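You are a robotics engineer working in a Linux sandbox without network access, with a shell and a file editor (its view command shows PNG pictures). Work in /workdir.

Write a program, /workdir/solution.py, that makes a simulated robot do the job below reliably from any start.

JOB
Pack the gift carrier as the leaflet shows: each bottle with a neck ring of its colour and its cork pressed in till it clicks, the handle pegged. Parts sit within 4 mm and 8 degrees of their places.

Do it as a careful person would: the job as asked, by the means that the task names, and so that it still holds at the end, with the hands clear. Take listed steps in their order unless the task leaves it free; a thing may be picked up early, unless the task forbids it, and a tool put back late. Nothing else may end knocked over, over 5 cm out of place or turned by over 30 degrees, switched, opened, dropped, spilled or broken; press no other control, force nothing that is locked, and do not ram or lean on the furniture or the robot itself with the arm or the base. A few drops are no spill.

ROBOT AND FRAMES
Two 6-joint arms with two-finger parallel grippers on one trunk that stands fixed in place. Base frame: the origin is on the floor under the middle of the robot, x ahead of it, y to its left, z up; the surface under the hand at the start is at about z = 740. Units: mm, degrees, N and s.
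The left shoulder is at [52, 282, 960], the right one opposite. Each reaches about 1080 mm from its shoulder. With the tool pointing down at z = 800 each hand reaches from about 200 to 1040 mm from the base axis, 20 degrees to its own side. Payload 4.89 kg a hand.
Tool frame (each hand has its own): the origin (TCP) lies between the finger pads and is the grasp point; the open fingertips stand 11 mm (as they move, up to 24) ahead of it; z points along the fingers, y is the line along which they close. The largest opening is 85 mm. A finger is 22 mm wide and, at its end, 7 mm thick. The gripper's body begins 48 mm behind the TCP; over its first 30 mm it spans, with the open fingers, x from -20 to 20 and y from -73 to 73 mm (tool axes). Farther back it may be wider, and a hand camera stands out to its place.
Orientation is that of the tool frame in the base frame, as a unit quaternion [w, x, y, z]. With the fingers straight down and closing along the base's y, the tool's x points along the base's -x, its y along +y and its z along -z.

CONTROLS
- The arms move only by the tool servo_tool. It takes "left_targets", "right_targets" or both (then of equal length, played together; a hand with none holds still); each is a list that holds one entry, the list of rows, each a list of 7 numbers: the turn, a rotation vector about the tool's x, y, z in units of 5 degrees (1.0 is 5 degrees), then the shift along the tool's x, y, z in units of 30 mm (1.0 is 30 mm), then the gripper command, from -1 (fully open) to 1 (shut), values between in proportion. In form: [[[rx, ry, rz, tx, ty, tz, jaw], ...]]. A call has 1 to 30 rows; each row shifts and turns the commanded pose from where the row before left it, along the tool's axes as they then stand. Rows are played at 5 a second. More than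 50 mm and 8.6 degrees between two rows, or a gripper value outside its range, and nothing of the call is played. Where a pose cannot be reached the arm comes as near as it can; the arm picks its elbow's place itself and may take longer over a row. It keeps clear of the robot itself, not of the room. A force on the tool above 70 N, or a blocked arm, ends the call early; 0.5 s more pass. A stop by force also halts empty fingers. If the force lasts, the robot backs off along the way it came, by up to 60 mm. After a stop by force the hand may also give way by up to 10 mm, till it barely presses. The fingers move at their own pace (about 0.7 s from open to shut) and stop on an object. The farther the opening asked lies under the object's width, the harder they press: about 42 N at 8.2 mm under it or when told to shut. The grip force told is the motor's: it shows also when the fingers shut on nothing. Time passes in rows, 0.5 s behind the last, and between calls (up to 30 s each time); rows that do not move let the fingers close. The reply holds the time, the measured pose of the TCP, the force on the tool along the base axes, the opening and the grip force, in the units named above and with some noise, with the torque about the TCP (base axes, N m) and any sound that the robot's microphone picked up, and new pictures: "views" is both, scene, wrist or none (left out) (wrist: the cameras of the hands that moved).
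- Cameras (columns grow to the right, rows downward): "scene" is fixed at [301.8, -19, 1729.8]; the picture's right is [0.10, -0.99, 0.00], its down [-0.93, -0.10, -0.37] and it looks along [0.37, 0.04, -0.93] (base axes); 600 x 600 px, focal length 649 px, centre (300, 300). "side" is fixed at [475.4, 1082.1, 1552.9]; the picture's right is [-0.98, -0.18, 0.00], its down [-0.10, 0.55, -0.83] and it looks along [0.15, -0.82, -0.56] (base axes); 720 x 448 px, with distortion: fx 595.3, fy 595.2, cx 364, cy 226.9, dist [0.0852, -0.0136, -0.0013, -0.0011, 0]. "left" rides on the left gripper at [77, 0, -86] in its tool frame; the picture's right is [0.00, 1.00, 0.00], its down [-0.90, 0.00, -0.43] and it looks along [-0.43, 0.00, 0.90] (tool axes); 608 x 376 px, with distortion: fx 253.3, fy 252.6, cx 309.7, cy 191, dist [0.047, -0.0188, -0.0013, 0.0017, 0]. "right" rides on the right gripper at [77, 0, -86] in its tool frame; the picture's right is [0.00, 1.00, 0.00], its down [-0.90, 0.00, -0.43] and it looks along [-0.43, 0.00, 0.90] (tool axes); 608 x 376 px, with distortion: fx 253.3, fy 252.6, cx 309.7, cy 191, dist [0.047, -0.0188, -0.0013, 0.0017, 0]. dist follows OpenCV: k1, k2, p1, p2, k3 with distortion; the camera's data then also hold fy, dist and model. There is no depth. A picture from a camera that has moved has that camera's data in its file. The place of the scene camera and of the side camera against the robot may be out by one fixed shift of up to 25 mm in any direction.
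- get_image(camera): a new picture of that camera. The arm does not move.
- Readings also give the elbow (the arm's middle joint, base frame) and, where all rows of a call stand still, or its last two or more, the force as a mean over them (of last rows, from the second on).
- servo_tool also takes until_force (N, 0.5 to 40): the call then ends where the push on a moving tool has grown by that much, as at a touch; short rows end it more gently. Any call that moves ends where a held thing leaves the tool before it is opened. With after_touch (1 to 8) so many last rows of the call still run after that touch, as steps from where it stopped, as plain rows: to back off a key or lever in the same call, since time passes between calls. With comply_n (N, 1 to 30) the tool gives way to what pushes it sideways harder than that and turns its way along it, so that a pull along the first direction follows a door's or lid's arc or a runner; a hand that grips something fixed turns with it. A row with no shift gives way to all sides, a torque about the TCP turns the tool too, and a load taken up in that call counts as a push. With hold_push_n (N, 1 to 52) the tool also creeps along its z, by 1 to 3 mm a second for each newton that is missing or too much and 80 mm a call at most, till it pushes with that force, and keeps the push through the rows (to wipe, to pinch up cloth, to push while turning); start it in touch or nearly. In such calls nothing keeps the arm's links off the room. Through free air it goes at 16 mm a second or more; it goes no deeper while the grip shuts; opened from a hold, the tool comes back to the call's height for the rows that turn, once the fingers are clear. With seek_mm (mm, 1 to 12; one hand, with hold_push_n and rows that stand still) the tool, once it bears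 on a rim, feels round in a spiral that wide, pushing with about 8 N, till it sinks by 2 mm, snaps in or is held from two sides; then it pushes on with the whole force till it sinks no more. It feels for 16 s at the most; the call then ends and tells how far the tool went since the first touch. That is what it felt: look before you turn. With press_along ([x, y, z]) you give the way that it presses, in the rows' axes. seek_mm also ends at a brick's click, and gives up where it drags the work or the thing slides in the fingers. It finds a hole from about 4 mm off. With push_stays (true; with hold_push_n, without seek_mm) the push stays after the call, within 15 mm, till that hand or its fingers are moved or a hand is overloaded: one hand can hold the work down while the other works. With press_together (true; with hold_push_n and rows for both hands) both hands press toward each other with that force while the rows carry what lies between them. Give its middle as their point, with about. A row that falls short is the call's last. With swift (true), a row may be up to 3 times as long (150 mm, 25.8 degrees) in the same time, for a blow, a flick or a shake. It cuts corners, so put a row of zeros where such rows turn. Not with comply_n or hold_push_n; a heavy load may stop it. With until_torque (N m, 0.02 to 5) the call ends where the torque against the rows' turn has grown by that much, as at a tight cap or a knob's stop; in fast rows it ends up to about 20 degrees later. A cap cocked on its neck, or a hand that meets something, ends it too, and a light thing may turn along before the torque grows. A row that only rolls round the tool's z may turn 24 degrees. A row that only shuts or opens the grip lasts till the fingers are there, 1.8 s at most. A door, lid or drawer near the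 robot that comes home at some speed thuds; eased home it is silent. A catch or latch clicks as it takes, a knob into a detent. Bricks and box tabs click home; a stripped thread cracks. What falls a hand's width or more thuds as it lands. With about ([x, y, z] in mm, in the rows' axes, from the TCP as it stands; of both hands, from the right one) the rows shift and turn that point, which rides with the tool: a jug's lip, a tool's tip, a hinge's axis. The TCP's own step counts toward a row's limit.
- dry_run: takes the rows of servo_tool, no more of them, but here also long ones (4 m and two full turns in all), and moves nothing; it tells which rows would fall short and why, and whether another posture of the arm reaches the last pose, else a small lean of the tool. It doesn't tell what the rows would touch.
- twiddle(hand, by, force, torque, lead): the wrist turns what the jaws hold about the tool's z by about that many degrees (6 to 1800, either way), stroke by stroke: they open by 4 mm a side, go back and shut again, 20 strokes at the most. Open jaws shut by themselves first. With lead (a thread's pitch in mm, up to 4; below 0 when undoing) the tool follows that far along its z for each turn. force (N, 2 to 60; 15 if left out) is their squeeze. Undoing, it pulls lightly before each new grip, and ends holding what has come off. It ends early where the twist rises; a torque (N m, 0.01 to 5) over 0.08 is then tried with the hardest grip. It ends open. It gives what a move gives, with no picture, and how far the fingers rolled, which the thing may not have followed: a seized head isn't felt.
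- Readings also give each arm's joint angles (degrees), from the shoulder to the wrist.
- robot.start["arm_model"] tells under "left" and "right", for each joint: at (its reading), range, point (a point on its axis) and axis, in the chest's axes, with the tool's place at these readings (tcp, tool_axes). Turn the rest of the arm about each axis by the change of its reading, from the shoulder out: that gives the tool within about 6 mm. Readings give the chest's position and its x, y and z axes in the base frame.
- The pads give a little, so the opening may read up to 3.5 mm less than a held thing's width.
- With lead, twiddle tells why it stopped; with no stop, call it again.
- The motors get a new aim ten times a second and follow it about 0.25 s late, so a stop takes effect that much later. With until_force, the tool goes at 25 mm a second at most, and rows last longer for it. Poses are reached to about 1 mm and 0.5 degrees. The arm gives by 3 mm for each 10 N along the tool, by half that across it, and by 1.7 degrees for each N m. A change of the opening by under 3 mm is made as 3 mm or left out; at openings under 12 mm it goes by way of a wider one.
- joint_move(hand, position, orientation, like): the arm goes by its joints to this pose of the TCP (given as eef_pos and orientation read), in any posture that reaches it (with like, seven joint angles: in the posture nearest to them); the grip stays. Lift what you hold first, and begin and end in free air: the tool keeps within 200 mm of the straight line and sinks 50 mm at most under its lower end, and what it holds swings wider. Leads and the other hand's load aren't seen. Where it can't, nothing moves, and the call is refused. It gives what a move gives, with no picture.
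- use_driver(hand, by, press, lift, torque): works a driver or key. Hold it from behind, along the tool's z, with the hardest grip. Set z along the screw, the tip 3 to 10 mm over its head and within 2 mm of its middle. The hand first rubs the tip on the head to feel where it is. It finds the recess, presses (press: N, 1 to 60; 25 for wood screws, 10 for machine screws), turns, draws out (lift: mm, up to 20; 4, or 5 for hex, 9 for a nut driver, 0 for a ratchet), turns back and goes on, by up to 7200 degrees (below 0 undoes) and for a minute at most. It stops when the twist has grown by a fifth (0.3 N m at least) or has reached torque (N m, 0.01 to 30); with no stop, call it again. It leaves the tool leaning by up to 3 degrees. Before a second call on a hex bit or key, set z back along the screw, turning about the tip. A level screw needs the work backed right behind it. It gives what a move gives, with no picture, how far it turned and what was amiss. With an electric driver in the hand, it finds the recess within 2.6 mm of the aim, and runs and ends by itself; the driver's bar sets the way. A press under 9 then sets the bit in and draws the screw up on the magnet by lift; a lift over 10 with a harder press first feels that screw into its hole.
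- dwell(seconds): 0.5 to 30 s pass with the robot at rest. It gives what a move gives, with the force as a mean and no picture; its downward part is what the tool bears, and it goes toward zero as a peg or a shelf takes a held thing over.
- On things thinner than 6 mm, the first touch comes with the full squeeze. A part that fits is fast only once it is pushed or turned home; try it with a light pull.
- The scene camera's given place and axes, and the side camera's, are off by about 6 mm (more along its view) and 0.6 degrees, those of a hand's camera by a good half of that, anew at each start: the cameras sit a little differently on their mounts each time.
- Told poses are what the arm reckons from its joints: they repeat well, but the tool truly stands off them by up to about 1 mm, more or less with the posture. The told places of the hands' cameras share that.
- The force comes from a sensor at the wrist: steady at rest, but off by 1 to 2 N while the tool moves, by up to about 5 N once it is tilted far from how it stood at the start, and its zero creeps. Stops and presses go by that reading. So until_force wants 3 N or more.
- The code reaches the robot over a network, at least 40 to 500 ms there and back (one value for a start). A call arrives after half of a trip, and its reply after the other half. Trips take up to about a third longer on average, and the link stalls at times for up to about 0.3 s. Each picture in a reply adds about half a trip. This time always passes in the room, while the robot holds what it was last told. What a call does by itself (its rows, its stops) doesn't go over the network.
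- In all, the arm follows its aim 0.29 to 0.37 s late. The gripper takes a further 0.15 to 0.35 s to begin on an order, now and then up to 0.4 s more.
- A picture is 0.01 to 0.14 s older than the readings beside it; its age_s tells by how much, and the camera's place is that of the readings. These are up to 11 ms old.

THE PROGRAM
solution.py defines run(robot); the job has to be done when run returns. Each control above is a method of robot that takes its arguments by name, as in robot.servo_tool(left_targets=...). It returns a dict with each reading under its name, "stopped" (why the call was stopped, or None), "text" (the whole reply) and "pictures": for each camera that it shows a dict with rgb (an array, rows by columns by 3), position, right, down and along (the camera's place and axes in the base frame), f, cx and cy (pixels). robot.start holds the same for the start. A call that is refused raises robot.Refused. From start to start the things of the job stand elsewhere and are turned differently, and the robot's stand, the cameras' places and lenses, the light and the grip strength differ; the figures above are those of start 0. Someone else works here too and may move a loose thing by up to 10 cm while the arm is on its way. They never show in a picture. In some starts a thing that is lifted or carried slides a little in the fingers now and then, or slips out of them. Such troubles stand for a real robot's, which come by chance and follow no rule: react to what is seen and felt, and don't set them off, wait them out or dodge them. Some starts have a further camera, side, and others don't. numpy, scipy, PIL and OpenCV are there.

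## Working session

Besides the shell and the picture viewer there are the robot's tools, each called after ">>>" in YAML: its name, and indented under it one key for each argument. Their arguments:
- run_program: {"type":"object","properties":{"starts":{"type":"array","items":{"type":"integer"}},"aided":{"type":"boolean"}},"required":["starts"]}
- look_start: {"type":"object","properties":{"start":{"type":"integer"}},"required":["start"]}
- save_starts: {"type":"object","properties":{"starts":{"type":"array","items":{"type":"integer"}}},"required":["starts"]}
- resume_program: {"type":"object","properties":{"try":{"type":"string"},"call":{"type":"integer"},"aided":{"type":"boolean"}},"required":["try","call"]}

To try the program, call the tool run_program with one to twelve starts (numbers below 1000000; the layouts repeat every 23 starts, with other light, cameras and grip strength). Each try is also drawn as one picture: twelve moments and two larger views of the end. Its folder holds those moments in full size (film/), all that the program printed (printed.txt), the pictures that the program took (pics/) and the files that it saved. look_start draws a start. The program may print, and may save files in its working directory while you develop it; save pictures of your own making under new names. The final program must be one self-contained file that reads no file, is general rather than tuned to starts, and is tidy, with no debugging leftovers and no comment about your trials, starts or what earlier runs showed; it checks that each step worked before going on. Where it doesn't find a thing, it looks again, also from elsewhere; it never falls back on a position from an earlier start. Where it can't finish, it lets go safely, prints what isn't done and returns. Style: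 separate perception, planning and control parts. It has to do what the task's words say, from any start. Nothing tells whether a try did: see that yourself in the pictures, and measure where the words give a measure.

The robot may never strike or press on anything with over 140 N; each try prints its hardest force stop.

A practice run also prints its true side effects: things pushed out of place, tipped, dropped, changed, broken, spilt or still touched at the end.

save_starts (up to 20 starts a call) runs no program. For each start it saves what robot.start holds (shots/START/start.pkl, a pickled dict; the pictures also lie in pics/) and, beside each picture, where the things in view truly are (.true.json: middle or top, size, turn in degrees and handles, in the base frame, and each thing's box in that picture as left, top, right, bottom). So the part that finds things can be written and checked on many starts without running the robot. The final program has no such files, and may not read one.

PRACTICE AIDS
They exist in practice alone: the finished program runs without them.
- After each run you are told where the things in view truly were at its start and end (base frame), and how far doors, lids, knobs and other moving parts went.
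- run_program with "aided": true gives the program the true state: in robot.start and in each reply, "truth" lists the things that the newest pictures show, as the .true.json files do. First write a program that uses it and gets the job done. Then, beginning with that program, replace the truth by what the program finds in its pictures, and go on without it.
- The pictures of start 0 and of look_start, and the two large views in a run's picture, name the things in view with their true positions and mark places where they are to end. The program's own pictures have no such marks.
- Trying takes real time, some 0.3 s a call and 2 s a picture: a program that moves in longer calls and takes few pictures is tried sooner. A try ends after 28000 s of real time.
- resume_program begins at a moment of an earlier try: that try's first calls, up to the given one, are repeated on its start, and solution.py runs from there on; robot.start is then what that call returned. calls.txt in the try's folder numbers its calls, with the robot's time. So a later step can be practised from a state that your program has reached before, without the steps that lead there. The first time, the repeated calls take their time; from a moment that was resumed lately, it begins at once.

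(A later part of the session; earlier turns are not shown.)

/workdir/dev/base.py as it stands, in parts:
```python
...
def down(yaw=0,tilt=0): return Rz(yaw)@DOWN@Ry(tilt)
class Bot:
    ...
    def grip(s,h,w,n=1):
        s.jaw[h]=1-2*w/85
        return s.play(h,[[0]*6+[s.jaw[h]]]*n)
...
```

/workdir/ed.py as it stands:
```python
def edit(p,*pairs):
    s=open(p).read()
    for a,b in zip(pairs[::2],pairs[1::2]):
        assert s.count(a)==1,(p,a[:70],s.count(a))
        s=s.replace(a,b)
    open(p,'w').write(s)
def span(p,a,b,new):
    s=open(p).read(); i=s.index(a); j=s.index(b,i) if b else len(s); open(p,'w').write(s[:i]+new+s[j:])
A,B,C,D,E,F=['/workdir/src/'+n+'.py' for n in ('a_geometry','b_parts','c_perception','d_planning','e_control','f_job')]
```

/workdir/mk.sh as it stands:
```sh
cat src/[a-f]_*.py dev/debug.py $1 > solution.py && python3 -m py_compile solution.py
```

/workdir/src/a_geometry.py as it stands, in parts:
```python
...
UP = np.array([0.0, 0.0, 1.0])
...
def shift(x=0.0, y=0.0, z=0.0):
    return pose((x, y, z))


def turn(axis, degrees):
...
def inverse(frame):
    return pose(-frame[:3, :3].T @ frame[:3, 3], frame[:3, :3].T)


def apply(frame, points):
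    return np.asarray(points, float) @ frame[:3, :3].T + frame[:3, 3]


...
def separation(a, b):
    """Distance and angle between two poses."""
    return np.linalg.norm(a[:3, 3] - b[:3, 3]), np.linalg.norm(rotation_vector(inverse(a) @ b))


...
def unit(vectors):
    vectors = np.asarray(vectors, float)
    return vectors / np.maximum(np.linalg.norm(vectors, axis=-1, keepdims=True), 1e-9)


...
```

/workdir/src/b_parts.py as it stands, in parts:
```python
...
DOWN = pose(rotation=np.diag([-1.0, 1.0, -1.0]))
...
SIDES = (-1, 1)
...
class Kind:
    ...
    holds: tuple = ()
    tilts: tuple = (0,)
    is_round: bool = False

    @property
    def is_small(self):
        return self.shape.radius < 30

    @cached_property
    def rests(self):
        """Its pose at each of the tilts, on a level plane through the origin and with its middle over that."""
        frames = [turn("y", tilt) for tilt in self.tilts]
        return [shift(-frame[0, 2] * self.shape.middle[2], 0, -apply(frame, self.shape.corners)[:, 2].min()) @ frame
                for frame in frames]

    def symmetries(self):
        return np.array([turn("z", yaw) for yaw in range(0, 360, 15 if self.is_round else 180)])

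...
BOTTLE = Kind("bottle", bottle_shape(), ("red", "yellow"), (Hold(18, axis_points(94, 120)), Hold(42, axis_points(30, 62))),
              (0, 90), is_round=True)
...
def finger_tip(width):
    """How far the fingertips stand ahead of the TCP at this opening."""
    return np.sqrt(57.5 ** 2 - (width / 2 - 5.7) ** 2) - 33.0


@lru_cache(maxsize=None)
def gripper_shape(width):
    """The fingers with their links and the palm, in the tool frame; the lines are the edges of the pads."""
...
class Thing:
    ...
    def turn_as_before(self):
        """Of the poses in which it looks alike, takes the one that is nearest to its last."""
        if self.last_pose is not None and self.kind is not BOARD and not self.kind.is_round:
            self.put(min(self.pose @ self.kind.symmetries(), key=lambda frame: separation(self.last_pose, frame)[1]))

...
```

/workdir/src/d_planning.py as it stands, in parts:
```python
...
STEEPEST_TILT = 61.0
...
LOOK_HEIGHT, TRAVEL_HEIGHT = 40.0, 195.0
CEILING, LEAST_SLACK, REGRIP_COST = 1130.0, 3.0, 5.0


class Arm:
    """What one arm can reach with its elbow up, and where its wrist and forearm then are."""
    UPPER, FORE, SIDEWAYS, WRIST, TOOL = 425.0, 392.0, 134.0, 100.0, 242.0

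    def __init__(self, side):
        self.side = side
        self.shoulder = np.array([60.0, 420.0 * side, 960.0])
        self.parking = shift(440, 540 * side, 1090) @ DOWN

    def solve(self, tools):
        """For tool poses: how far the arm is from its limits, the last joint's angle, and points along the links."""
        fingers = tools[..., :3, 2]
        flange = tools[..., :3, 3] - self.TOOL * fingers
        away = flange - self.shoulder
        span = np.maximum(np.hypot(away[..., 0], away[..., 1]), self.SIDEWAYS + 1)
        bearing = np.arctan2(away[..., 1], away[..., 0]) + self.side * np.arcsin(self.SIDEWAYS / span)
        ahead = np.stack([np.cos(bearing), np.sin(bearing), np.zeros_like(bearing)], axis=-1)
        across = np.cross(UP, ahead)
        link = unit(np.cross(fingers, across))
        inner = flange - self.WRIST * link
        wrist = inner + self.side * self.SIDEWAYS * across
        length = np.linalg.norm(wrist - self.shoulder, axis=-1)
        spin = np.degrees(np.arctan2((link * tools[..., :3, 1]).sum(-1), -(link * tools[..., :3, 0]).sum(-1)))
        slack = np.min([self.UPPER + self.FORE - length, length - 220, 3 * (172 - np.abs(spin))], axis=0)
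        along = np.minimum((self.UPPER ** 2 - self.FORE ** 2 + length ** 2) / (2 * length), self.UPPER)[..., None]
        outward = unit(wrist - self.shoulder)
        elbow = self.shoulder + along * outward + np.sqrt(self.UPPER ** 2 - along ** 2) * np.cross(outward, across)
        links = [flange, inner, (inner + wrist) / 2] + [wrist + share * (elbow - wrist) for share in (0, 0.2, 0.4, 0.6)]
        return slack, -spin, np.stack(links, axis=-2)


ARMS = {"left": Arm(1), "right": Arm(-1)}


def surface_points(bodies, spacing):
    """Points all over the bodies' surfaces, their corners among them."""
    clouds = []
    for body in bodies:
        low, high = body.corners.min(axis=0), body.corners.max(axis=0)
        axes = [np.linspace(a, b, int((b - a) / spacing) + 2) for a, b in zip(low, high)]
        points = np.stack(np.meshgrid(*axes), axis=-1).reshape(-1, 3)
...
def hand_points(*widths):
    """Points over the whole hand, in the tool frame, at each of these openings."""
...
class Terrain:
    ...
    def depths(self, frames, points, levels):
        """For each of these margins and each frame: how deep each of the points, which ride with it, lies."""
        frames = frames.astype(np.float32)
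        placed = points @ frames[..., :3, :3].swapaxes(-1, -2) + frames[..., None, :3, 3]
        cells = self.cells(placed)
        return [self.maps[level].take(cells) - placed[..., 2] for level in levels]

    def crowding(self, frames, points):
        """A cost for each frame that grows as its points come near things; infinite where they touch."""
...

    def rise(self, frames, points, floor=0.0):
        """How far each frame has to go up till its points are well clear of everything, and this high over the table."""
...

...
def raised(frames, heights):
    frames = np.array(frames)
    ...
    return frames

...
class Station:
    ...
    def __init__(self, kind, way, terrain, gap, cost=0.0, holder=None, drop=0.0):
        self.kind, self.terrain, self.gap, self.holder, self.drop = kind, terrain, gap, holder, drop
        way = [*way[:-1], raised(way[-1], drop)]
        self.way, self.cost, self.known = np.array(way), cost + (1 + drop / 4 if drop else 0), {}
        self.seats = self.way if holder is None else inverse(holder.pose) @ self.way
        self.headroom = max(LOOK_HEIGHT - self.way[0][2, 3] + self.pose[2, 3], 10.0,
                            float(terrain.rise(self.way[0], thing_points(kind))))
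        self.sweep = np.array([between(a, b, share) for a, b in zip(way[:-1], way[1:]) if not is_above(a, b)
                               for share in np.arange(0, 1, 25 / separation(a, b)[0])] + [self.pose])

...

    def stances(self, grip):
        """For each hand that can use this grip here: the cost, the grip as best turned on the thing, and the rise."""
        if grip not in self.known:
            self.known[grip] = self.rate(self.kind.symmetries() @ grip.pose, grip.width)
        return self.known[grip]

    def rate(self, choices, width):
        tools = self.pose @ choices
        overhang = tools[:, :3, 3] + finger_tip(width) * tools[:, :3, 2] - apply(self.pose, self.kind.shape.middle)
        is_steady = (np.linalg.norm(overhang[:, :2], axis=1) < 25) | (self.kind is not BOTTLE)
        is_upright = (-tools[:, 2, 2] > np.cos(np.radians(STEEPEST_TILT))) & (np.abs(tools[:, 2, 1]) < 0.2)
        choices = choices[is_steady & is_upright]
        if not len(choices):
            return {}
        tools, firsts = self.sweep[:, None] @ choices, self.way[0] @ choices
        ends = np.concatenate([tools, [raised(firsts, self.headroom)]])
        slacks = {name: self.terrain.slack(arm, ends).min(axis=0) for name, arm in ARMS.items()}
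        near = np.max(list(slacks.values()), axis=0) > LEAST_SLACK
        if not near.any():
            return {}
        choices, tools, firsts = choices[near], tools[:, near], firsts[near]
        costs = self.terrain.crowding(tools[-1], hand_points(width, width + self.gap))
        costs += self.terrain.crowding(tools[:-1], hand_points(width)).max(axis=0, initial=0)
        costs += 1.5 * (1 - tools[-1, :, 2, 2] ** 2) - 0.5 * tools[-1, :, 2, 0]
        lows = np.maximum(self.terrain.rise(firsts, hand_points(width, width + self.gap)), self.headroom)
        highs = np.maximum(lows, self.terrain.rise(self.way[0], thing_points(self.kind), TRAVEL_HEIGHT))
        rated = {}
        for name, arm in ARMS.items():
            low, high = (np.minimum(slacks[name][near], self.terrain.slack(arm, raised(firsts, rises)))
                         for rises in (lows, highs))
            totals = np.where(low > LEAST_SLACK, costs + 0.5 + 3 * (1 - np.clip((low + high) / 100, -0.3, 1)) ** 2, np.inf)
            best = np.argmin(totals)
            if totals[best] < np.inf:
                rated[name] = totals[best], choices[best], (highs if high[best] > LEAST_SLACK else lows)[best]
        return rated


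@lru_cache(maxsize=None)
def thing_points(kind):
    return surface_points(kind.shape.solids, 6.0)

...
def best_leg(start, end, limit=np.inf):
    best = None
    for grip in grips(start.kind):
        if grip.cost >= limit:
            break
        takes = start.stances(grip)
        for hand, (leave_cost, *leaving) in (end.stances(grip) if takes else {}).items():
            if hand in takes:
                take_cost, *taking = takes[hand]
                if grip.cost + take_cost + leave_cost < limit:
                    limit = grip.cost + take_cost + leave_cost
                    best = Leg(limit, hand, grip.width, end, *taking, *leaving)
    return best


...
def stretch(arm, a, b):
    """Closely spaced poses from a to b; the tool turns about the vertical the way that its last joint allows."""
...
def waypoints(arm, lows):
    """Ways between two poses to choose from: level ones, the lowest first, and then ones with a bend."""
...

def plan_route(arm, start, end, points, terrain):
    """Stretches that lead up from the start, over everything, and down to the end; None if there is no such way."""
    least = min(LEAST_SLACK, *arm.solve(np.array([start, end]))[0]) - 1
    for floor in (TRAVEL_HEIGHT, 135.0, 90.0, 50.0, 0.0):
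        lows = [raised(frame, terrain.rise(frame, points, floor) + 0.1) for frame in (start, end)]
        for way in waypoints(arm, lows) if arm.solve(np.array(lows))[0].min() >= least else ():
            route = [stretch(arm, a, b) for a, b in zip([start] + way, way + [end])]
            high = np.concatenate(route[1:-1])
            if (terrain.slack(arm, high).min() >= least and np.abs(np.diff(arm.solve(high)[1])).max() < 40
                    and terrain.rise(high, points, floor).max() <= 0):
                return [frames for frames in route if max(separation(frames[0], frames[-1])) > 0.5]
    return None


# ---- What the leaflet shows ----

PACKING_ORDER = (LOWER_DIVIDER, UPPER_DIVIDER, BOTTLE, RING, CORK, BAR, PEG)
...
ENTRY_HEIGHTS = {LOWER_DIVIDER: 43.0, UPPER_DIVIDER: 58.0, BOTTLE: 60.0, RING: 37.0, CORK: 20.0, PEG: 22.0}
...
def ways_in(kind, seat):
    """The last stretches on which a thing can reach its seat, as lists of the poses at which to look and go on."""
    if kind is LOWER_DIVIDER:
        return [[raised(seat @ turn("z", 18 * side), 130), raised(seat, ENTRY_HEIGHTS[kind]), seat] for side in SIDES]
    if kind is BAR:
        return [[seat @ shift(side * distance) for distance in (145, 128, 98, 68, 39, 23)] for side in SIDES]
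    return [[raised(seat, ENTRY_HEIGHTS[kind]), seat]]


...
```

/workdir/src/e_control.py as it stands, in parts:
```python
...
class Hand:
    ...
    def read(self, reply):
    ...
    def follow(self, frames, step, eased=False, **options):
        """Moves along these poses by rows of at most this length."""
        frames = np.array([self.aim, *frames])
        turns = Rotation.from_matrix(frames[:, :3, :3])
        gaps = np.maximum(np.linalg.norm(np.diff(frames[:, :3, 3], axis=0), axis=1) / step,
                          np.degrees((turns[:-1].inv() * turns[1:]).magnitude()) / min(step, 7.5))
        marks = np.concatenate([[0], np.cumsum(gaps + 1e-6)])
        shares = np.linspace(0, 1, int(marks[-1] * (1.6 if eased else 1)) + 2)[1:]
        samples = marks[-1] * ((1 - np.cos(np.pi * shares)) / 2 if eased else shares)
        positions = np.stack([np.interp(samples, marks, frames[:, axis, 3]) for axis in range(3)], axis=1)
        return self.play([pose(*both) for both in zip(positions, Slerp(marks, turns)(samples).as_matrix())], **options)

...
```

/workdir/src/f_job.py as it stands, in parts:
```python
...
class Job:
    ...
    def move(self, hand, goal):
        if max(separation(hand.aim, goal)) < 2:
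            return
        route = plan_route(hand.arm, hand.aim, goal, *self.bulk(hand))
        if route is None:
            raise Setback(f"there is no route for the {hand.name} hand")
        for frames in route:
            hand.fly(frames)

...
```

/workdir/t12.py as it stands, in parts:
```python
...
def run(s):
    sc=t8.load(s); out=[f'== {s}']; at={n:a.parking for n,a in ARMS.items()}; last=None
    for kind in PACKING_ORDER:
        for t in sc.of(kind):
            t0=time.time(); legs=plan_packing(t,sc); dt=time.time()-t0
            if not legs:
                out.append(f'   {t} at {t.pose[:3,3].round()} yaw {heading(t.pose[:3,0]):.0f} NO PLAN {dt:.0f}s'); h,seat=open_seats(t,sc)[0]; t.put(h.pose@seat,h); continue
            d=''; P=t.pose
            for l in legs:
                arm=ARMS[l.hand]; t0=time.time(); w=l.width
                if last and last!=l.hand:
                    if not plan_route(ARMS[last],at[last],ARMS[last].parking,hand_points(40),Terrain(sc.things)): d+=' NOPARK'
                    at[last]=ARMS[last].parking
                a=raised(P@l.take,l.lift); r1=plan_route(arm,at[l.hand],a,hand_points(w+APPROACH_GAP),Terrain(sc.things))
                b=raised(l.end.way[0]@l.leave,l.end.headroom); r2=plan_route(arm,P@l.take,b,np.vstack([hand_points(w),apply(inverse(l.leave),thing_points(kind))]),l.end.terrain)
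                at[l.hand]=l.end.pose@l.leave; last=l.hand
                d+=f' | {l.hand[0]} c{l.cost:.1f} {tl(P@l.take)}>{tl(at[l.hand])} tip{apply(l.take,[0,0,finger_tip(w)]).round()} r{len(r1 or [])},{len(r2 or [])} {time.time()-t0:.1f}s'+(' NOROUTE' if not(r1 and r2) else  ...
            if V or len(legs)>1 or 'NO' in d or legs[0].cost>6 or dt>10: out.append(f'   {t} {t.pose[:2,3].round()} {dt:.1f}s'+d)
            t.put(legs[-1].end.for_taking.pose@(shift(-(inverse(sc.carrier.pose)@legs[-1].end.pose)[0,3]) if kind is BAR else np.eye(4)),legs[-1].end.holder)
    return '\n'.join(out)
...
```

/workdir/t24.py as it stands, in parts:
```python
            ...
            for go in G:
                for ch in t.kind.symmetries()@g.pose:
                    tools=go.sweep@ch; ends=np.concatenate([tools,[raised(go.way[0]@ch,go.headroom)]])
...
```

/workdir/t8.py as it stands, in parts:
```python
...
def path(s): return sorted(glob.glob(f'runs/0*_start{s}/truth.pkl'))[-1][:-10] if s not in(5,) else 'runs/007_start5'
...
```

```bash
cd /workdir && python3 - <<'EOF'
import sys; sys.path.insert(0,'/workdir')
from ed import *
edit(D,'CEILING, LEAST_SLACK, REGRIP_COST = 1130.0, 3.0, 5.0','CEILING, REGRIP_COST = 1130.0, 5.0')
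span(D,'class Arm:','ARMS =','''class Arm:
    """What one arm can reach with its elbow up, and where its wrist and forearm then are."""
    UPPER, FORE, SIDEWAYS, WRIST, TOOL = 425.0, 392.0, 134.0, 100.0, 242.0
    REACH, MOST_LEAN = UPPER + FORE - 5.0, 20.0

    def __init__(self, side):
        self.side = side
        self.shoulder = np.array([60.0, 420.0 * side, 960.0])
        self.parking = shift(440, 540 * side, 1090) @ DOWN

    def wrist_chain(self, tools):
        """For tool poses: the flange, the two joints behind it, and the axis that the elbow bends about."""
        fingers = tools[..., :3, 2]
        flange = tools[..., :3, 3] - self.TOOL * fingers
        away = flange - self.shoulder
        span = np.maximum(np.hypot(away[..., 0], away[..., 1]), self.SIDEWAYS + 1)
        bearing = np.arctan2(away[..., 1], away[..., 0]) + self.side * np.arcsin(self.SIDEWAYS / span)
        across = np.stack([-np.sin(bearing), np.cos(bearing), np.zeros_like(bearing)], axis=-1)
        inner = flange - self.WRIST * unit(np.cross(fingers, across))
        return flange, inner, inner + self.side * self.SIDEWAYS * across, across

    def solve(self, tools):
        """For tool poses: how far the arm is from its limits, the last joint's angle, and points along the links."""
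        flange, inner, wrist, across = self.wrist_chain(tools)
        link, length = flange - inner, np.linalg.norm(wrist - self.shoulder, axis=-1)
        spin = np.degrees(np.arctan2((link * tools[..., :3, 1]).sum(-1), -(link * tools[..., :3, 0]).sum(-1)))
        slack = np.min([self.REACH + 1 - length, length - 220, 3 * (171 - np.abs(spin))], axis=0)
        along = np.minimum((self.UPPER ** 2 - self.FORE ** 2 + length ** 2) / (2 * length), self.UPPER)[..., None]
        outward = unit(wrist - self.shoulder)
        elbow = self.shoulder + along * outward + np.sqrt(self.UPPER ** 2 - along ** 2) * np.cross(outward, across)
        links = [flange, inner, (inner + wrist) / 2] + [wrist + share * (elbow - wrist) for share in (0, 0.2, 0.4, 0.6)]
        return slack, -spin, np.stack(links, axis=-2)

    def leaned(self, tools, degrees):
        """The poses with the tool leaned by so much about its TCP, toward the shoulder."""
        if not np.any(degrees):
            return tools
        vectors = unit(np.cross(tools[..., :3, 3] - self.shoulder, UP)) * degrees[..., None]
        turns = Rotation.from_rotvec(vectors.reshape(-1, 3), degrees=True).as_matrix().reshape(vectors.shape + (3,))
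        result = tools.copy()
        result[..., :3, :3] = turns @ tools[..., :3, :3]
        return result

    def lean(self, tools):
        """How far the tool has to lean to get to each of these poses."""
        degrees = np.zeros(tools.shape[:-2])
        for _ in range(4):
            lack = np.linalg.norm(self.wrist_chain(self.leaned(tools, degrees))[2] - self.shoulder, axis=-1) - self.REACH
            if lack.max() <= 0:
                break
            degrees = (degrees + lack / 3.6).clip(0, self.MOST_LEAN)
        return degrees

    def within_reach(self, tools):
        return self.leaned(tools, self.lean(tools))


''')
span(D,'    def stances(self, grip)','@lru_cache(maxsize=None)\ndef thing_points','''    def stances(self, grip):
        """For each hand that can use this grip here: the cost, the grip as best turned on the thing, and the rise."""
        if grip not in self.known:
            self.known[grip], choices = {}, self.turns_of(grip)
            for name, arm in ARMS.items() if len(choices) else ():
                near = choices[arm.lean(self.sweep[:, None] @ choices).max(axis=0) <= self.most_lean]
                costs, rises = self.rate(arm, grip, near) if len(near) else ([np.inf], None)
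                if min(costs) < np.inf:
                    self.known[grip][name] = min(costs), near[np.argmin(costs)], rises[np.argmin(costs)]
        return self.known[grip]

    def turns_of(self, grip):
        """Those of the like grips all round the thing that come from above and aren't plainly blocked."""
        choices = self.kind.symmetries @ grip.pose
        tools = self.pose @ choices
        is_fit = (-tools[:, 2, 2] > np.cos(np.radians(STEEPEST_TILT))) & (np.abs(tools[:, 2, 1]) < 0.2)
        if self.kind is BOTTLE:
            overhang = (tools @ shift(z=finger_tip(grip.width)))[:, :3, 3] - apply(self.pose, BOTTLE.shape.middle)
            is_fit &= np.linalg.norm(overhang[:, :2], axis=1) < 25
        few_points = hand_points(grip.width, grip.width + self.gap)[::13]
        return choices[is_fit][self.terrain.depths(tools[is_fit], few_points, [0])[0].max(axis=-1) <= 0]

    def rate(self, arm, grip, choices):
        """The cost of each of these turns of a grip for one arm, and the height from which it comes down."""
        terrain, shut, opened = self.terrain, hand_points(grip.width), hand_points(grip.width, grip.width + self.gap)
        firsts, tools = self.way[0] @ choices, arm.within_reach(self.sweep[:, None] @ choices)
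        costs = terrain.crowding(tools[-1], opened) + terrain.crowding(tools[:-1], shut).max(axis=0, initial=0)
        costs += 1.5 * (1 - tools[-1, :, 2, 2] ** 2) - 0.5 * tools[-1, :, 2, 0]
        lows = np.maximum(terrain.rise(firsts, opened), self.headroom)
        highs = np.maximum(lows, terrain.rise(self.way[0], thing_points(self.kind), TRAVEL_HEIGHT))
        leans = arm.lean(np.array([firsts, raised(firsts, lows)]))
        descent = np.array([arm.leaned(raised(firsts, share * lows), (1 - share, share) @ leans) for share in (0.4, 0.7, 1)])
        if leans.any():
            load = apply(inverse(grip.pose), thing_points(self.kind)) if len(self.way) > 1 else opened
            costs += (terrain.crowding(descent, np.vstack([shut, load])).max(axis=0) + leans.sum(axis=0) / 4).clip(
                max=np.where(leans.any(axis=0), np.inf, 0))
        low = terrain.slack(arm, np.concatenate([tools, descent])).min(axis=0)
        high = np.minimum(low, terrain.slack(arm, raised(firsts, highs)))
        costs += 0.5 + 3 * (1 - np.clip((low + high) / 100, -0.3, 1)) ** 2
        return np.where(low > 0, costs, np.inf), np.where(high > 0, highs, lows)


''')
edit(D,'''        self.seats = self.way if holder is None''','''        self.most_lean = 1.0 if len(way) > 1 or holder else 7.0
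        self.seats = self.way if holder is None''',
'''        takes = start.stances(grip)
        for hand, (leave_cost, *leaving) in (end.stances(grip) if takes else {}).items():
            if hand in takes:
                take_cost, *taking = takes[hand]
''','''        if start.known.get(grip) == {}:
            continue
        for hand, (leave_cost, *leaving) in end.stances(grip).items():
            if grip.cost + leave_cost < limit and hand in start.stances(grip):
                take_cost, *taking = start.stances(grip)[hand]
''',
'''[[raised(seat @ turn("z", 18 * side), 130), raised(seat, ENTRY_HEIGHTS[kind]), seat] for side in SIDES]''',
'''[[raised(seat @ turn("z", twist), 90), raised(seat, ENTRY_HEIGHTS[kind]), seat]
                for twist in (18, -18, 35, -35)]''')
span(D,'def plan_route','# ---- What the leaflet','''def plan_route(arm, start, end, points, terrain):
    """Stretches that lead up from the start, over everything, and down to the end; None if there is no such way."""
    least = min(0.0, *arm.solve(arm.within_reach(np.array([start, end])))[0]) - 1
    for floor in (TRAVEL_HEIGHT, 135.0, 90.0, 50.0, 0.0):
        lows = [raised(frame, terrain.rise(frame, points, floor) + 0.1) for frame in (start, end)]
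        for way in waypoints(arm, lows) if arm.solve(arm.within_reach(np.array(lows)))[0].min() >= least else ():
            route = [stretch(arm, a, b) for a, b in zip([start] + way, way + [end])]
            high, upright = arm.within_reach(np.concatenate(route[1:-1])), np.concatenate([route[0], route[-1]])
            if (terrain.slack(arm, high).min() >= least and np.abs(np.diff(arm.solve(high)[1])).max() < 40
                    and terrain.rise(high, points, floor).max() <= 0
                    and terrain.crowding(arm.within_reach(upright)[arm.lean(upright) > 1], points).sum() < np.inf):
                return [frames for frames in route if max(separation(frames[0], frames[-1])) > 0.5]
    return None


''')
s=open(D).read().replace('symmetries()','symmetries'); open(D,'w').write(s)
edit(B,'    def symmetries(self):','    @cached_property\n    def symmetries(self):','self.kind.symmetries()','self.kind.symmetries')
edit(E,'''        """Moves along these poses by rows of at most this length."""
        frames = np.array([self.aim, *frames])
''','''        """Moves along these poses by rows of at most this length; the tool leans where it couldn't reach otherwise."""
        frames = np.array([self.aim, *self.arm.within_reach(np.array(frames))])
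''')
edit(F,'''        if max(separation(hand.aim, goal)) < 2:''','''        if max(separation(hand.aim, hand.arm.within_reach(goal))) < 2:''')
s=open('/workdir/t12.py').read().replace("l.end.headroom); r2","l.hover); r2").replace("dt>10","dt>15")
open('/workdir/t12.py','w').write(s)
EOF
sh mk.sh; export OMP_NUM_THREADS=1 OPENBLAS_NUM_THREADS=1; time timeout 570 python3 t12.py 4 13 5 19 17 10 2>&1 | cut -c1-260
```

```text
== 4
   slot-up divider [751. 221.] 5.0s | l c9.5 +0/94>+0/-90 tip[20. -0. 44.] r1,3 0.2s
   peg [857. 159.] 3.2s | l c6.2 +10/75>+10/90 tip[ 1.  5. 16.] r1,2 0.2s
== 13
   slot-up divider [646. 304.] 4.5s | l c9.5 +0/-109>-0/-9 tip[20. -0. 44.] r1,3 0.2s
   slot-down divider [688. 289.] 1.6s | l c6.7 +20/-109>+20/81 tip[-25.   0.  32.] r2,3 0.2s
   handle bar [ 854. -136.] 7.6s | l c6.1 -20/-92>-20/-9 tip[-61.   0.   6.] r3,3 0.2s
   peg [571. 305.] 1.3s | l c6.0 -30/-135>-30/-9 tip[-5. -5. 20.] r2,2 0.1s
== 5
   handle bar [998. -74.] 14.7s | r c11.0 +60/-94>+60/-75 tip[-52.   0.  12.] r3,0 6.6s NOROUTE
== 19
== 17
   cork [571.  -3.] 4.9s | r c5.7 -30/165>+60/120 tip[ 5.  1. 18.] r1,3 0.2s | l c4.1 +60/-60>-30/-114 tip[ 0.  0. 12.] r1,3 0.2s
== 10
   slot-up divider [736. 202.] 1.8s | l c6.2 +0/-103>+0/-2 tip[20. -0. 44.] r1,2 0.1s
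   yellow ring [ 802. -344.] 4.1s | l c9.5 +50/120>+50/118 tip[ 2. -4. 10.] r4,2 0.1s
   handle bar [ 922. -156.] 7.6s | r c6.1 -20/93>-20/-2 tip[61. -0.  8.] r1,2 0.2s
   peg [516. -87.] 1.2s | l c7.4 -20/-45>-20/-2 tip[ 5. -5. 21.] r1,2 0.2s
real	2m34.272s
user	4m46.240s
sys	0m0.347s
```

```bash
cd /workdir && ls && cat mk.sh && wc -l src/* && cat src/a_*.py src/b_*.py
```

```text
__pycache__
dev
ed.py
lib.py
mk.sh
mont.py
pics
plan_all.txt
runs
scenes
scenes_old
sh.py
shots
solution.py
src
src_013
src_014
start0
t1.py
t10.py
t11.py
t12.py
t13.py
t14.py
t15.py
t16.py
t17.py
t18.py
t19.py
t2.py
t20.py
t21.py
t22.py
t23.py
t24.py
t3.py
t4.py
t5.py
t6.py
t7.py
t8.py
t9.py
tr.py
v
vl.py
cat src/[a-f]_*.py dev/debug.py $1 > solution.py && python3 -m py_compile solution.py
  196 src/a_geometry.py
  235 src/b_parts.py
  554 src/c_perception.py
  522 src/d_planning.py
  116 src/e_control.py
  327 src/f_job.py
 1950 total
"""Packs the gift carrier: two dividers, four bottles with rings and corks, the handle and its pegs.

Parts of this file: geometry, part models, perception, planning, control, and the job itself.
Units are mm, degrees and N. A pose is a 4 x 4 matrix; unless said otherwise it is in the base frame.
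"""
import itertools
import re
from dataclasses import dataclass
from functools import cached_property, lru_cache

import cv2
import numpy as np
from scipy import ndimage
from scipy.spatial import ConvexHull
from scipy.spatial.transform import Rotation, Slerp

# ======================================================================================
# Geometry
# ======================================================================================

UP = np.array([0.0, 0.0, 1.0])


def pose(position=(0, 0, 0), rotation=None):
    result = np.eye(4)
    result[:3, 3] = position
    if rotation is not None:
        result[:3, :3] = rotation
    return result


def shift(x=0.0, y=0.0, z=0.0):
    return pose((x, y, z))


def turn(axis, degrees):
    i = "xyz".index(axis)
    j, k = (i + 1) % 3, (i + 2) % 3
    result = np.eye(4)
    result[j, j] = result[k, k] = np.cos(np.radians(degrees))
    result[k, j] = np.sin(np.radians(degrees))
    result[j, k] = -result[k, j]
    return result


def nudge(six):
    """The pose for a shift (three numbers) and a rotation vector in degrees (three more)."""
    return pose(six[:3], cv2.Rodrigues(np.radians(np.asarray(six[3:6], float)))[0])


def inverse(frame):
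    return pose(-frame[:3, :3].T @ frame[:3, 3], frame[:3, :3].T)


def apply(frame, points):
    return np.asarray(points, float) @ frame[:3, :3].T + frame[:3, 3]


def moved(frame, offset):
    return pose(frame[:3, 3] + offset, frame[:3, :3])


def rotation_vector(frame):
    return Rotation.from_matrix(frame[:3, :3]).as_rotvec(degrees=True)


def between(a, b, share):
    """The pose that lies this share of the way from a to b."""
    step = inverse(a) @ b
    return a @ nudge(share * np.concatenate([step[:3, 3], rotation_vector(step)]))


def separation(a, b):
    """Distance and angle between two poses."""
    return np.linalg.norm(a[:3, 3] - b[:3, 3]), np.linalg.norm(rotation_vector(inverse(a) @ b))


def heading(vector):
    return float(np.degrees(np.arctan2(vector[1], vector[0])))


def wrap(degrees):
    return (degrees + 180.0) % 360.0 - 180.0


def unit(vectors):
    vectors = np.asarray(vectors, float)
    return vectors / np.maximum(np.linalg.norm(vectors, axis=-1, keepdims=True), 1e-9)


def circle(radius, z=0.0, count=24):
    angles = np.linspace(0, 2 * np.pi, count, endpoint=False)
    return np.stack([radius * np.cos(angles), radius * np.sin(angles), np.full(count, z)], axis=1)


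class Convex:
    """A convex body, given by its corners."""

    def __init__(self, corners):
        self.corners = np.asarray(corners, float)
        planes = np.unique(ConvexHull(self.corners).equations.round(5), axis=0)
        self.normals, self.offsets = planes[:, :3], planes[:, 3]
        self.middle = (self.corners.min(axis=0) + self.corners.max(axis=0)) / 2
        self.radius = np.linalg.norm(self.corners - self.middle, axis=1).max()

    def distance(self, points):
        """Never more than the true distance; below zero inside."""
        return (points @ self.normals.T + self.offsets).max(axis=-1)

    def hides(self, points, eye, margin=-0.35):
        """Which of the points lie behind the body, grown by the margin, as seen from the eye."""
        at_points = points @ self.normals.T + self.offsets - margin
        rate = (self.normals @ eye + self.offsets - margin) - at_points
        crossing = -at_points / np.where(np.abs(rate) < 1e-9, 1e-9, rate)
        enter = np.where(rate <= -1e-9, crossing, 0.0).max(axis=1)
        leave = np.where(rate > -1e-9, crossing, 1.0).min(axis=1)
        return np.maximum(enter, 0.0) < np.minimum(leave, 1.0)


def box(xs, ys, zs):
    return Convex(list(itertools.product(xs, ys, zs)))


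def lathe(profile, count=16):
    return Convex(np.vstack([circle(radius, z, count) for radius, z in profile]))


def samples_along(lines, spacing, end_gap=1.0):
    """Points and directions along polylines, leaving out their corners."""
    points, directions = [np.zeros((0, 3))], [np.zeros((0, 3))]
    for line in lines:
        line = np.asarray(line, float)
        for a, b in zip(line[:-1], line[1:]):
            span = np.linalg.norm(b - a) - 2 * end_gap
            count = max(1, int(round(span / spacing)))
            steps = end_gap + span * (np.arange(count) + 0.5) / count
            points.append(a + steps[:, None] * unit(b - a))
            directions.append(np.tile(unit(b - a), (count, 1)))
    return np.vstack(points), np.vstack(directions)


def rounded(profile):
    """A profile of (radius, z) from corners (radius, z, rounding); the rounded corners are right angles."""
    corners, result = np.array(profile, float), []
    for index, (*corner, size) in enumerate(corners):
        back, on = (unit(corners[(index + step) % len(corners), :2] - corner) * size for step in (-1, 1))
        for angle in np.radians(np.linspace(0, 90, 5) if size else [0]):
            result.append(corner + back * (1 - np.sin(angle)) + on * (1 - np.cos(angle)))
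    return result


def wall_surface(profile, spacing):
    """A wall round the z axis, in bands up its profile (radius, z): their lower rims, middles and outward normals."""
    corners = np.insert(np.array(profile, float), 1, 0, axis=1)
    joints = np.vstack([np.linspace(a, b, int(np.linalg.norm(b - a) / spacing) + 1, endpoint=False)
                        for a, b in zip(corners[:-1], corners[1:])] + [corners[-1:]])
    steps = np.diff(joints, axis=0)
    spins = Rotation.from_euler("z", np.arange(0, 360, 4)[:, None], degrees=True).as_matrix()
    return [np.einsum("sij,pj->psi", spins, vectors)
            for vectors in (joints[:-1], joints[:-1] + steps / 2, np.cross((0, 1, 0), unit(steps)))]


class Shape:
    """A rigid thing: opaque convex bodies, solids (if more than those is in the way), and visible edges.

    lines are straight edges; rims (radius, z) and walls (profiles of radius, z) lie round the z axis.
    The walls of a thing of glass show only from the side.
    """

    def __init__(self, bodies, lines=(), rims=(), walls=(), solids=None, spacing=3.0, glass=False):
        self.bodies, self.solids, self.glass = bodies, solids or bodies, glass
        self.corners = np.vstack([body.corners for body in self.solids])
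        self.middle = (self.corners.min(axis=0) + self.corners.max(axis=0)) / 2
        self.radius = np.linalg.norm(self.corners - self.middle, axis=1).max()
        self.walls = [wall_surface(profile, spacing) for profile in walls]
        self.points, self.directions = samples_along(lines, spacing)
        for radius, z in rims:
            points = circle(radius, z, max(12, int(2 * np.pi * radius / spacing)))
            self.points = np.vstack([self.points, points])
            self.directions = np.vstack([self.directions, unit(np.cross(UP, points))])

    def hides(self, points, eye, margin=-0.35):
        return np.any([body.hides(points, eye, margin) for body in self.bodies], axis=0)

    def edges(self, eye):
        """The edge points, and their directions, that can be seen from the eye."""
        points, directions = [self.points], [self.directions]
        for rims, middles, normals in () if self.glass and unit(eye - self.middle)[2] > 0.75 else self.walls:
            facing = ((eye - middles) * normals).sum(axis=2) > 0
            flank, brow = facing != np.roll(facing, 1, axis=1), np.zeros_like(facing)
            brow[1:, ::2] = (facing[1:] != facing[:-1])[:, ::2]
            points += [middles[flank], rims[brow]]
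            directions += [unit(np.cross(normals[flank], eye - middles[flank])), unit(np.cross(UP, rims[brow]))]
        points, directions = np.vstack(points), np.vstack(directions)
        seen = ~self.hides(points, eye)
        return points[seen], directions[seen]


# ======================================================================================
# Part models
# ======================================================================================

TABLE = 740.0
DOWN = pose(rotation=np.diag([-1.0, 1.0, -1.0]))
PAD_LENGTH, PAD_HALF_WIDTH, PAD_THICKNESS = 37.5, 11.0, 6.6
CARRIER_FLOOR, CELL, RACK_TOP, BOARD_TOP = 8.0, 25.25, 17.5, 21.0
SIDES = (-1, 1)


@dataclass(eq=False)
class Hold:
    """Where fingers can take a thing: they close along its y axis onto the points (x, z) of contact, width apart."""
    width: float
    contact: np.ndarray
    steepest: int = 60


@dataclass(eq=False)
class Kind:
    """A kind of thing. Its origin is the middle of its underside, as it sits in the finished carrier.

    tilts are the angles about its y axis at which it can rest on the table.
    """
    name: str
    shape: Shape
    colours: tuple
    holds: tuple = ()
    tilts: tuple = (0,)
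    is_round: bool = False

    @property
    def is_small(self):
        return self.shape.radius < 30

    @cached_property
    def rests(self):
        """Its pose at each of the tilts, on a level plane through the origin and with its middle over that."""
        frames = [turn("y", tilt) for tilt in self.tilts]
        return [shift(-frame[0, 2] * self.shape.middle[2], 0, -apply(frame, self.shape.corners)[:, 2].min()) @ frame
                for frame in frames]

    @cached_property
    def symmetries(self):
        return np.array([turn("z", yaw) for yaw in range(0, 360, 15 if self.is_round else 180)])

    def yaws(self, rest, step):
        """The headings at which it looks different when it rests like this."""
        if self.is_round:
            return [0.0] if abs(rest[2, 2]) > 0.9 else np.arange(0.0, 360.0, step)
        return np.arange(-90.0, 90.0, step)


def rectangle(half_x, half_y, z):
    return [(i * half_x, j * half_y, z) for i, j in ((1, 1), (-1, 1), (-1, -1), (1, -1), (1, 1))]


def hole(x, y, z, radius):
    points = circle(radius, z, 10) + (x, y, 0)
    return np.vstack([points, points[:1]])


def grid(xs, zs):
    return np.array(list(itertools.product(xs, zs)), float)


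def carrier_shape():
    """The handle runs along x, through the slots in the ears of the two gables."""
    half = [(55, 0), (55, 56), (18, 112), (18, 165), (15, 172), (8, 176)]
    outline = half + [(-y, z) for y, z in reversed(half)]
    bodies, lines = [box((-48, 48), (-48, 48), (0, CARRIER_FLOOR))], []
    for side in SIDES:
        faces = (48 * side, 58 * side)
        bodies += [Convex([(x, k * y, z) for x in faces for k in SIDES for y, z in part])
                   for part in (half[:3], half[3:])]
        bodies += [box(faces, (-18, 18), (110, 152.2)), box((-49, 49), (48 * side, 55 * side), (0, 49.7))]
        bodies += [box(faces, (8.5 * k, 18 * k), (150, 166)) for k in SIDES]
        lines += [[(faces[0], y, z) for y, z in outline[1:-1]], [(faces[1], y, z) for y, z in outline]]
        lines += [[(x, y, z) for y, z in ((-8.5, 152.2), (8.5, 152.2), (8.5, 165), (-8.5, 165), (-8.5, 152.2))]
                  for x in faces]
        lines += [[(-48, y * side, 49.7), (48, y * side, 49.7)] for y in (48, 55)]
    return Shape(bodies, lines)


def divider_shape(slot_up):
    mouth, closed = (52, 0) if slot_up else (0, 52)
    outline = [(-2.8, 26), (-2.8, mouth), (-47.5, mouth), (-47.5, closed),
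               (47.5, closed), (47.5, mouth), (2.8, mouth), (2.8, 26), (-2.8, 26)]
    bodies = [box((2.8 * side, 47.5 * side), (-2.5, 2.5), (0, 52)) for side in SIDES]
    lines = [[(x, 2.5 * side, z) for x, z in outline] for side in SIDES]
    lines += [[(x, -2.5, z), (x, 2.5, z)] for x, z in outline[1:7]]
    return Shape(bodies + [box((-4, 4), (-2.5, 2.5), (26, closed))], lines, spacing=2.0)


def bar_shape():
    corners = [(x * i, y * j, 6 + z * k) for x, y, z in ((73, 8, 6), (81, 6.5, 4.5))
               for i in SIDES for j in SIDES for k in SIDES]
    lines = [[(-73, 8 * j, 6 + 6 * k), (73, 8 * j, 6 + 6 * k)] for j in SIDES for k in SIDES]
    lines += [[(81 * i, 6.5 * j, 6 + 4.5 * k) for j, k in ((1, 1), (-1, 1), (-1, -1), (1, -1), (1, 1))]
              for i in SIDES]
    return Shape([Convex(corners)], lines + [hole(66 * i, 0, 12, 3.5) for i in SIDES], spacing=2.0)


def ring_shape():
    profile = rounded([(13, 0, 0), (16, 0, 2), (16, 12, 2), (10.3, 12, 1), (10.3, 0, 1), (13, 0, 0)])
    rims = [circle(radius, z, 16) for radius, z in profile[1:-1:2]]
    bodies = [Convex([rim[j] for rim in rims for j in (i - 1, i)]) for i in range(16)]
    return Shape(bodies, walls=[profile], spacing=2.0)


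def stopper_shape(shank, tip, neck, head, top, edge):
    """A head of that radius between the heights neck and top, on a shank that tapers to its tip."""
    stem = [(tip - 0.5, 0), (tip, 0), (shank, 4), (shank, neck)]
    cap = rounded([(head - 2.5, neck, 0), (head, neck, edge), (head, top, edge), (head - 2.5, top, 0)])
    return Shape([lathe(stem + [(shank, neck + 1)]), lathe(cap[::2])], walls=[stem, cap], spacing=1.5)


def bottle_shape():
    """The drink inside and the rim of the mouth show; the rest of the glass hardly does."""
    drink = [(19.4, 5), (19.4, 68), (19.1, 73), (18.2, 77.5), (16.5, 81.5), (14, 85)]
    glass = [lathe([(21, 0), (21, 76), (16.5, 86), (9, 91)]), lathe([(9, 89), (9, 120)])]
    return Shape([lathe(drink)], rims=[(9.2, 90.4), (8.9, 120), (6, 120)], solids=glass, spacing=2.0, glass=True,
                 walls=[[(19.4, 10), (19.4, 70)], [(9, 92), (9, 119)]])


def slab_shape(half_x, half_y, top, marks=()):
    lines = [rectangle(half_x, half_y, z) for z in (0, top)]
    return Shape([box((-half_x, half_x), (-half_y, half_y), (0, top))], lines + list(marks))


def leaflet_shape():
    """A sheet that leans back along x, on a prop."""
    face = [(152, -211, 263), (0, -211, 3), (0, 211, 3), (152, 211, 263)]
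    return Shape([Convex(face + [(150, 211 * side, 0) for side in SIDES])], [face], spacing=8.0)


CORK_HOLES = [(x, -22.25) for x in (-75, -25, 25, 75)]
PEG_HOLES = [(x, 25.5) for x in (-25, 25)]
BOARD_MARKS = [hole(x, y, BOARD_TOP, 6.5) for x, y in CORK_HOLES] + [hole(x, y, BOARD_TOP, 3.7) for x, y in PEG_HOLES]
DIVIDER_HOLDS = (Hold(5, grid([x for x in range(-47, 48) if abs(x) > 2], np.arange(0.5, 52))),)


def axis_points(low, high):
    return grid([0], np.arange(low + 0.5, high))


LEAFLET = Kind("leaflet", leaflet_shape(), ("paper",))
CARRIER = Kind("carrier", carrier_shape(), ("light wood",))
BOARD = Kind("board", slab_shape(97.5, 44, BOARD_TOP, BOARD_MARKS), ("light wood",))
RACK = Kind("rack", slab_shape(58, 38, RACK_TOP), ("wood",))
LOWER_DIVIDER = Kind("slot-up divider", divider_shape(True), ("dark wood",), DIVIDER_HOLDS)
UPPER_DIVIDER = Kind("slot-down divider", divider_shape(False), ("dark wood",), DIVIDER_HOLDS)
BOTTLE = Kind("bottle", bottle_shape(), ("red", "yellow"), (Hold(18, axis_points(94, 120)), Hold(42, axis_points(30, 62))),
              (0, 90), is_round=True)
RING = Kind("ring", ring_shape(), ("red", "yellow"), (Hold(32, axis_points(0, 12)),), is_round=True)
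CORK = Kind("cork", stopper_shape(5.8, 4.5, 14, 12, 26, 2.1), ("dark wood",), (Hold(24, axis_points(14, 26), 150),),
            (0, 64, 90, 180), is_round=True)
BAR = Kind("handle bar", bar_shape(), ("dark wood",), (Hold(16, grid(np.arange(-72.5, 73), np.arange(0.5, 12))),))
PEG = Kind("peg", stopper_shape(3, 1.6, 15, 7, 27.3, 2.0), ("brass",), (Hold(14, axis_points(15, 27), 150),),
           (0, 72, 90, 180), is_round=True)
RACK_SEATS = [shift(0, 22 * side, 6) for side in SIDES]


def finger_tip(width):
    """How far the fingertips stand ahead of the TCP at this opening."""
    return np.sqrt(57.5 ** 2 - (width / 2 - 5.7) ** 2) - 33.0


@lru_cache(maxsize=None)
def gripper_shape(width):
    """The fingers with their links and the palm, in the tool frame; the lines are the edges of the pads."""
    tip, inner, outer = finger_tip(width), width / 2, width / 2 + PAD_THICKNESS
    heel, front = tip - PAD_LENGTH, PAD_HALF_WIDTH
    elbow = np.array([62 + 0.15 * width, -61 - 0.27 * width])
    plates = [(front, [(inner, tip), (outer, tip), (inner, heel), (outer, heel)]),
              (9, [(outer, tip - 5), (inner + 12.5, tip - 7), (inner + 12.5, heel - 4), (outer, heel - 4)]),
              (19.5, [(inner, heel), (inner + 13, heel), (4, -75), (22, -85)]),
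              (14, [(inner + 12, heel), (inner + 30, heel - 4), elbow, elbow - (2, 10), (40, -95), (25, -70)])]
    bodies = [Convex([(k * x, side * y, z) for k in SIDES for y, z in outline])
              for x, outline in plates for side in SIDES]
    bodies.append(Convex([(k * 20, side * y, z) for k in SIDES for side in SIDES
                          for y, z in ((18, -48), (42, -80), (42, -104))]))
    lines = [[(front, inner + 1.5, tip - 3), (front, inner + 1.5, heel + 1.5)],
             [(front, outer, tip - 1), (front, outer, heel + 1.5)],
             [(front, inner + 1.5, heel), (front, outer, heel)],
             [(8, inner, tip + 0.1), (-8, inner, tip + 0.1)],
             [(-front, inner + 0.1, tip - 4), (-front, inner + 0.1, heel + 1.5)]]
    return Shape(bodies, [np.array(line) * (1, side, 1) for line in lines for side in SIDES], spacing=1.0)


HAND_FITTINGS = [box((-57, -30), (-17, 17), (-121, -83)), box((63, 102), (-15, 15), (-118, -83)),
                 Convex([(x, 14 * side, z) for side in SIDES for x, z in ((36, -118), (36, -132), (72, -100), (78, -115))]),
                 lathe([(38, -102), (38, -150)]), lathe([(48, -150), (48, -200)])]


@dataclass(eq=False)
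class Thing:
    """A thing in the scene. Its seat is its pose on its holder (a thing or a hand), else in the base frame.

    width is its width between the fingers that took it last.
    """
    kind: Kind
    colour: str
    seat: np.ndarray = None
    holder: object = None
    last_pose: np.ndarray = None
    width: float = 0.0
    is_home: bool = False

    @property
    def is_found(self):
        return self.seat is not None and (not isinstance(self.holder, Thing) or self.holder.is_found)

    @property
    def pose(self):
        return self.seat if self.holder is None else self.holder.pose @ self.seat

    @property
    def middle(self):
        return apply(self.pose, self.kind.shape.middle)

    def put(self, frame, holder=None):
        self.holder = holder
        self.seat = frame if holder is None else inverse(holder.pose) @ frame

    def turn_as_before(self):
        """Of the poses in which it looks alike, takes the one that is nearest to its last."""
        if self.last_pose is not None and self.kind is not BOARD and not self.kind.is_round:
            self.put(min(self.pose @ self.kind.symmetries, key=lambda frame: separation(self.last_pose, frame)[1]))

    def __str__(self):
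        return f"{self.colour} {self.kind.name}" if len(self.kind.colours) > 1 else self.kind.name
```

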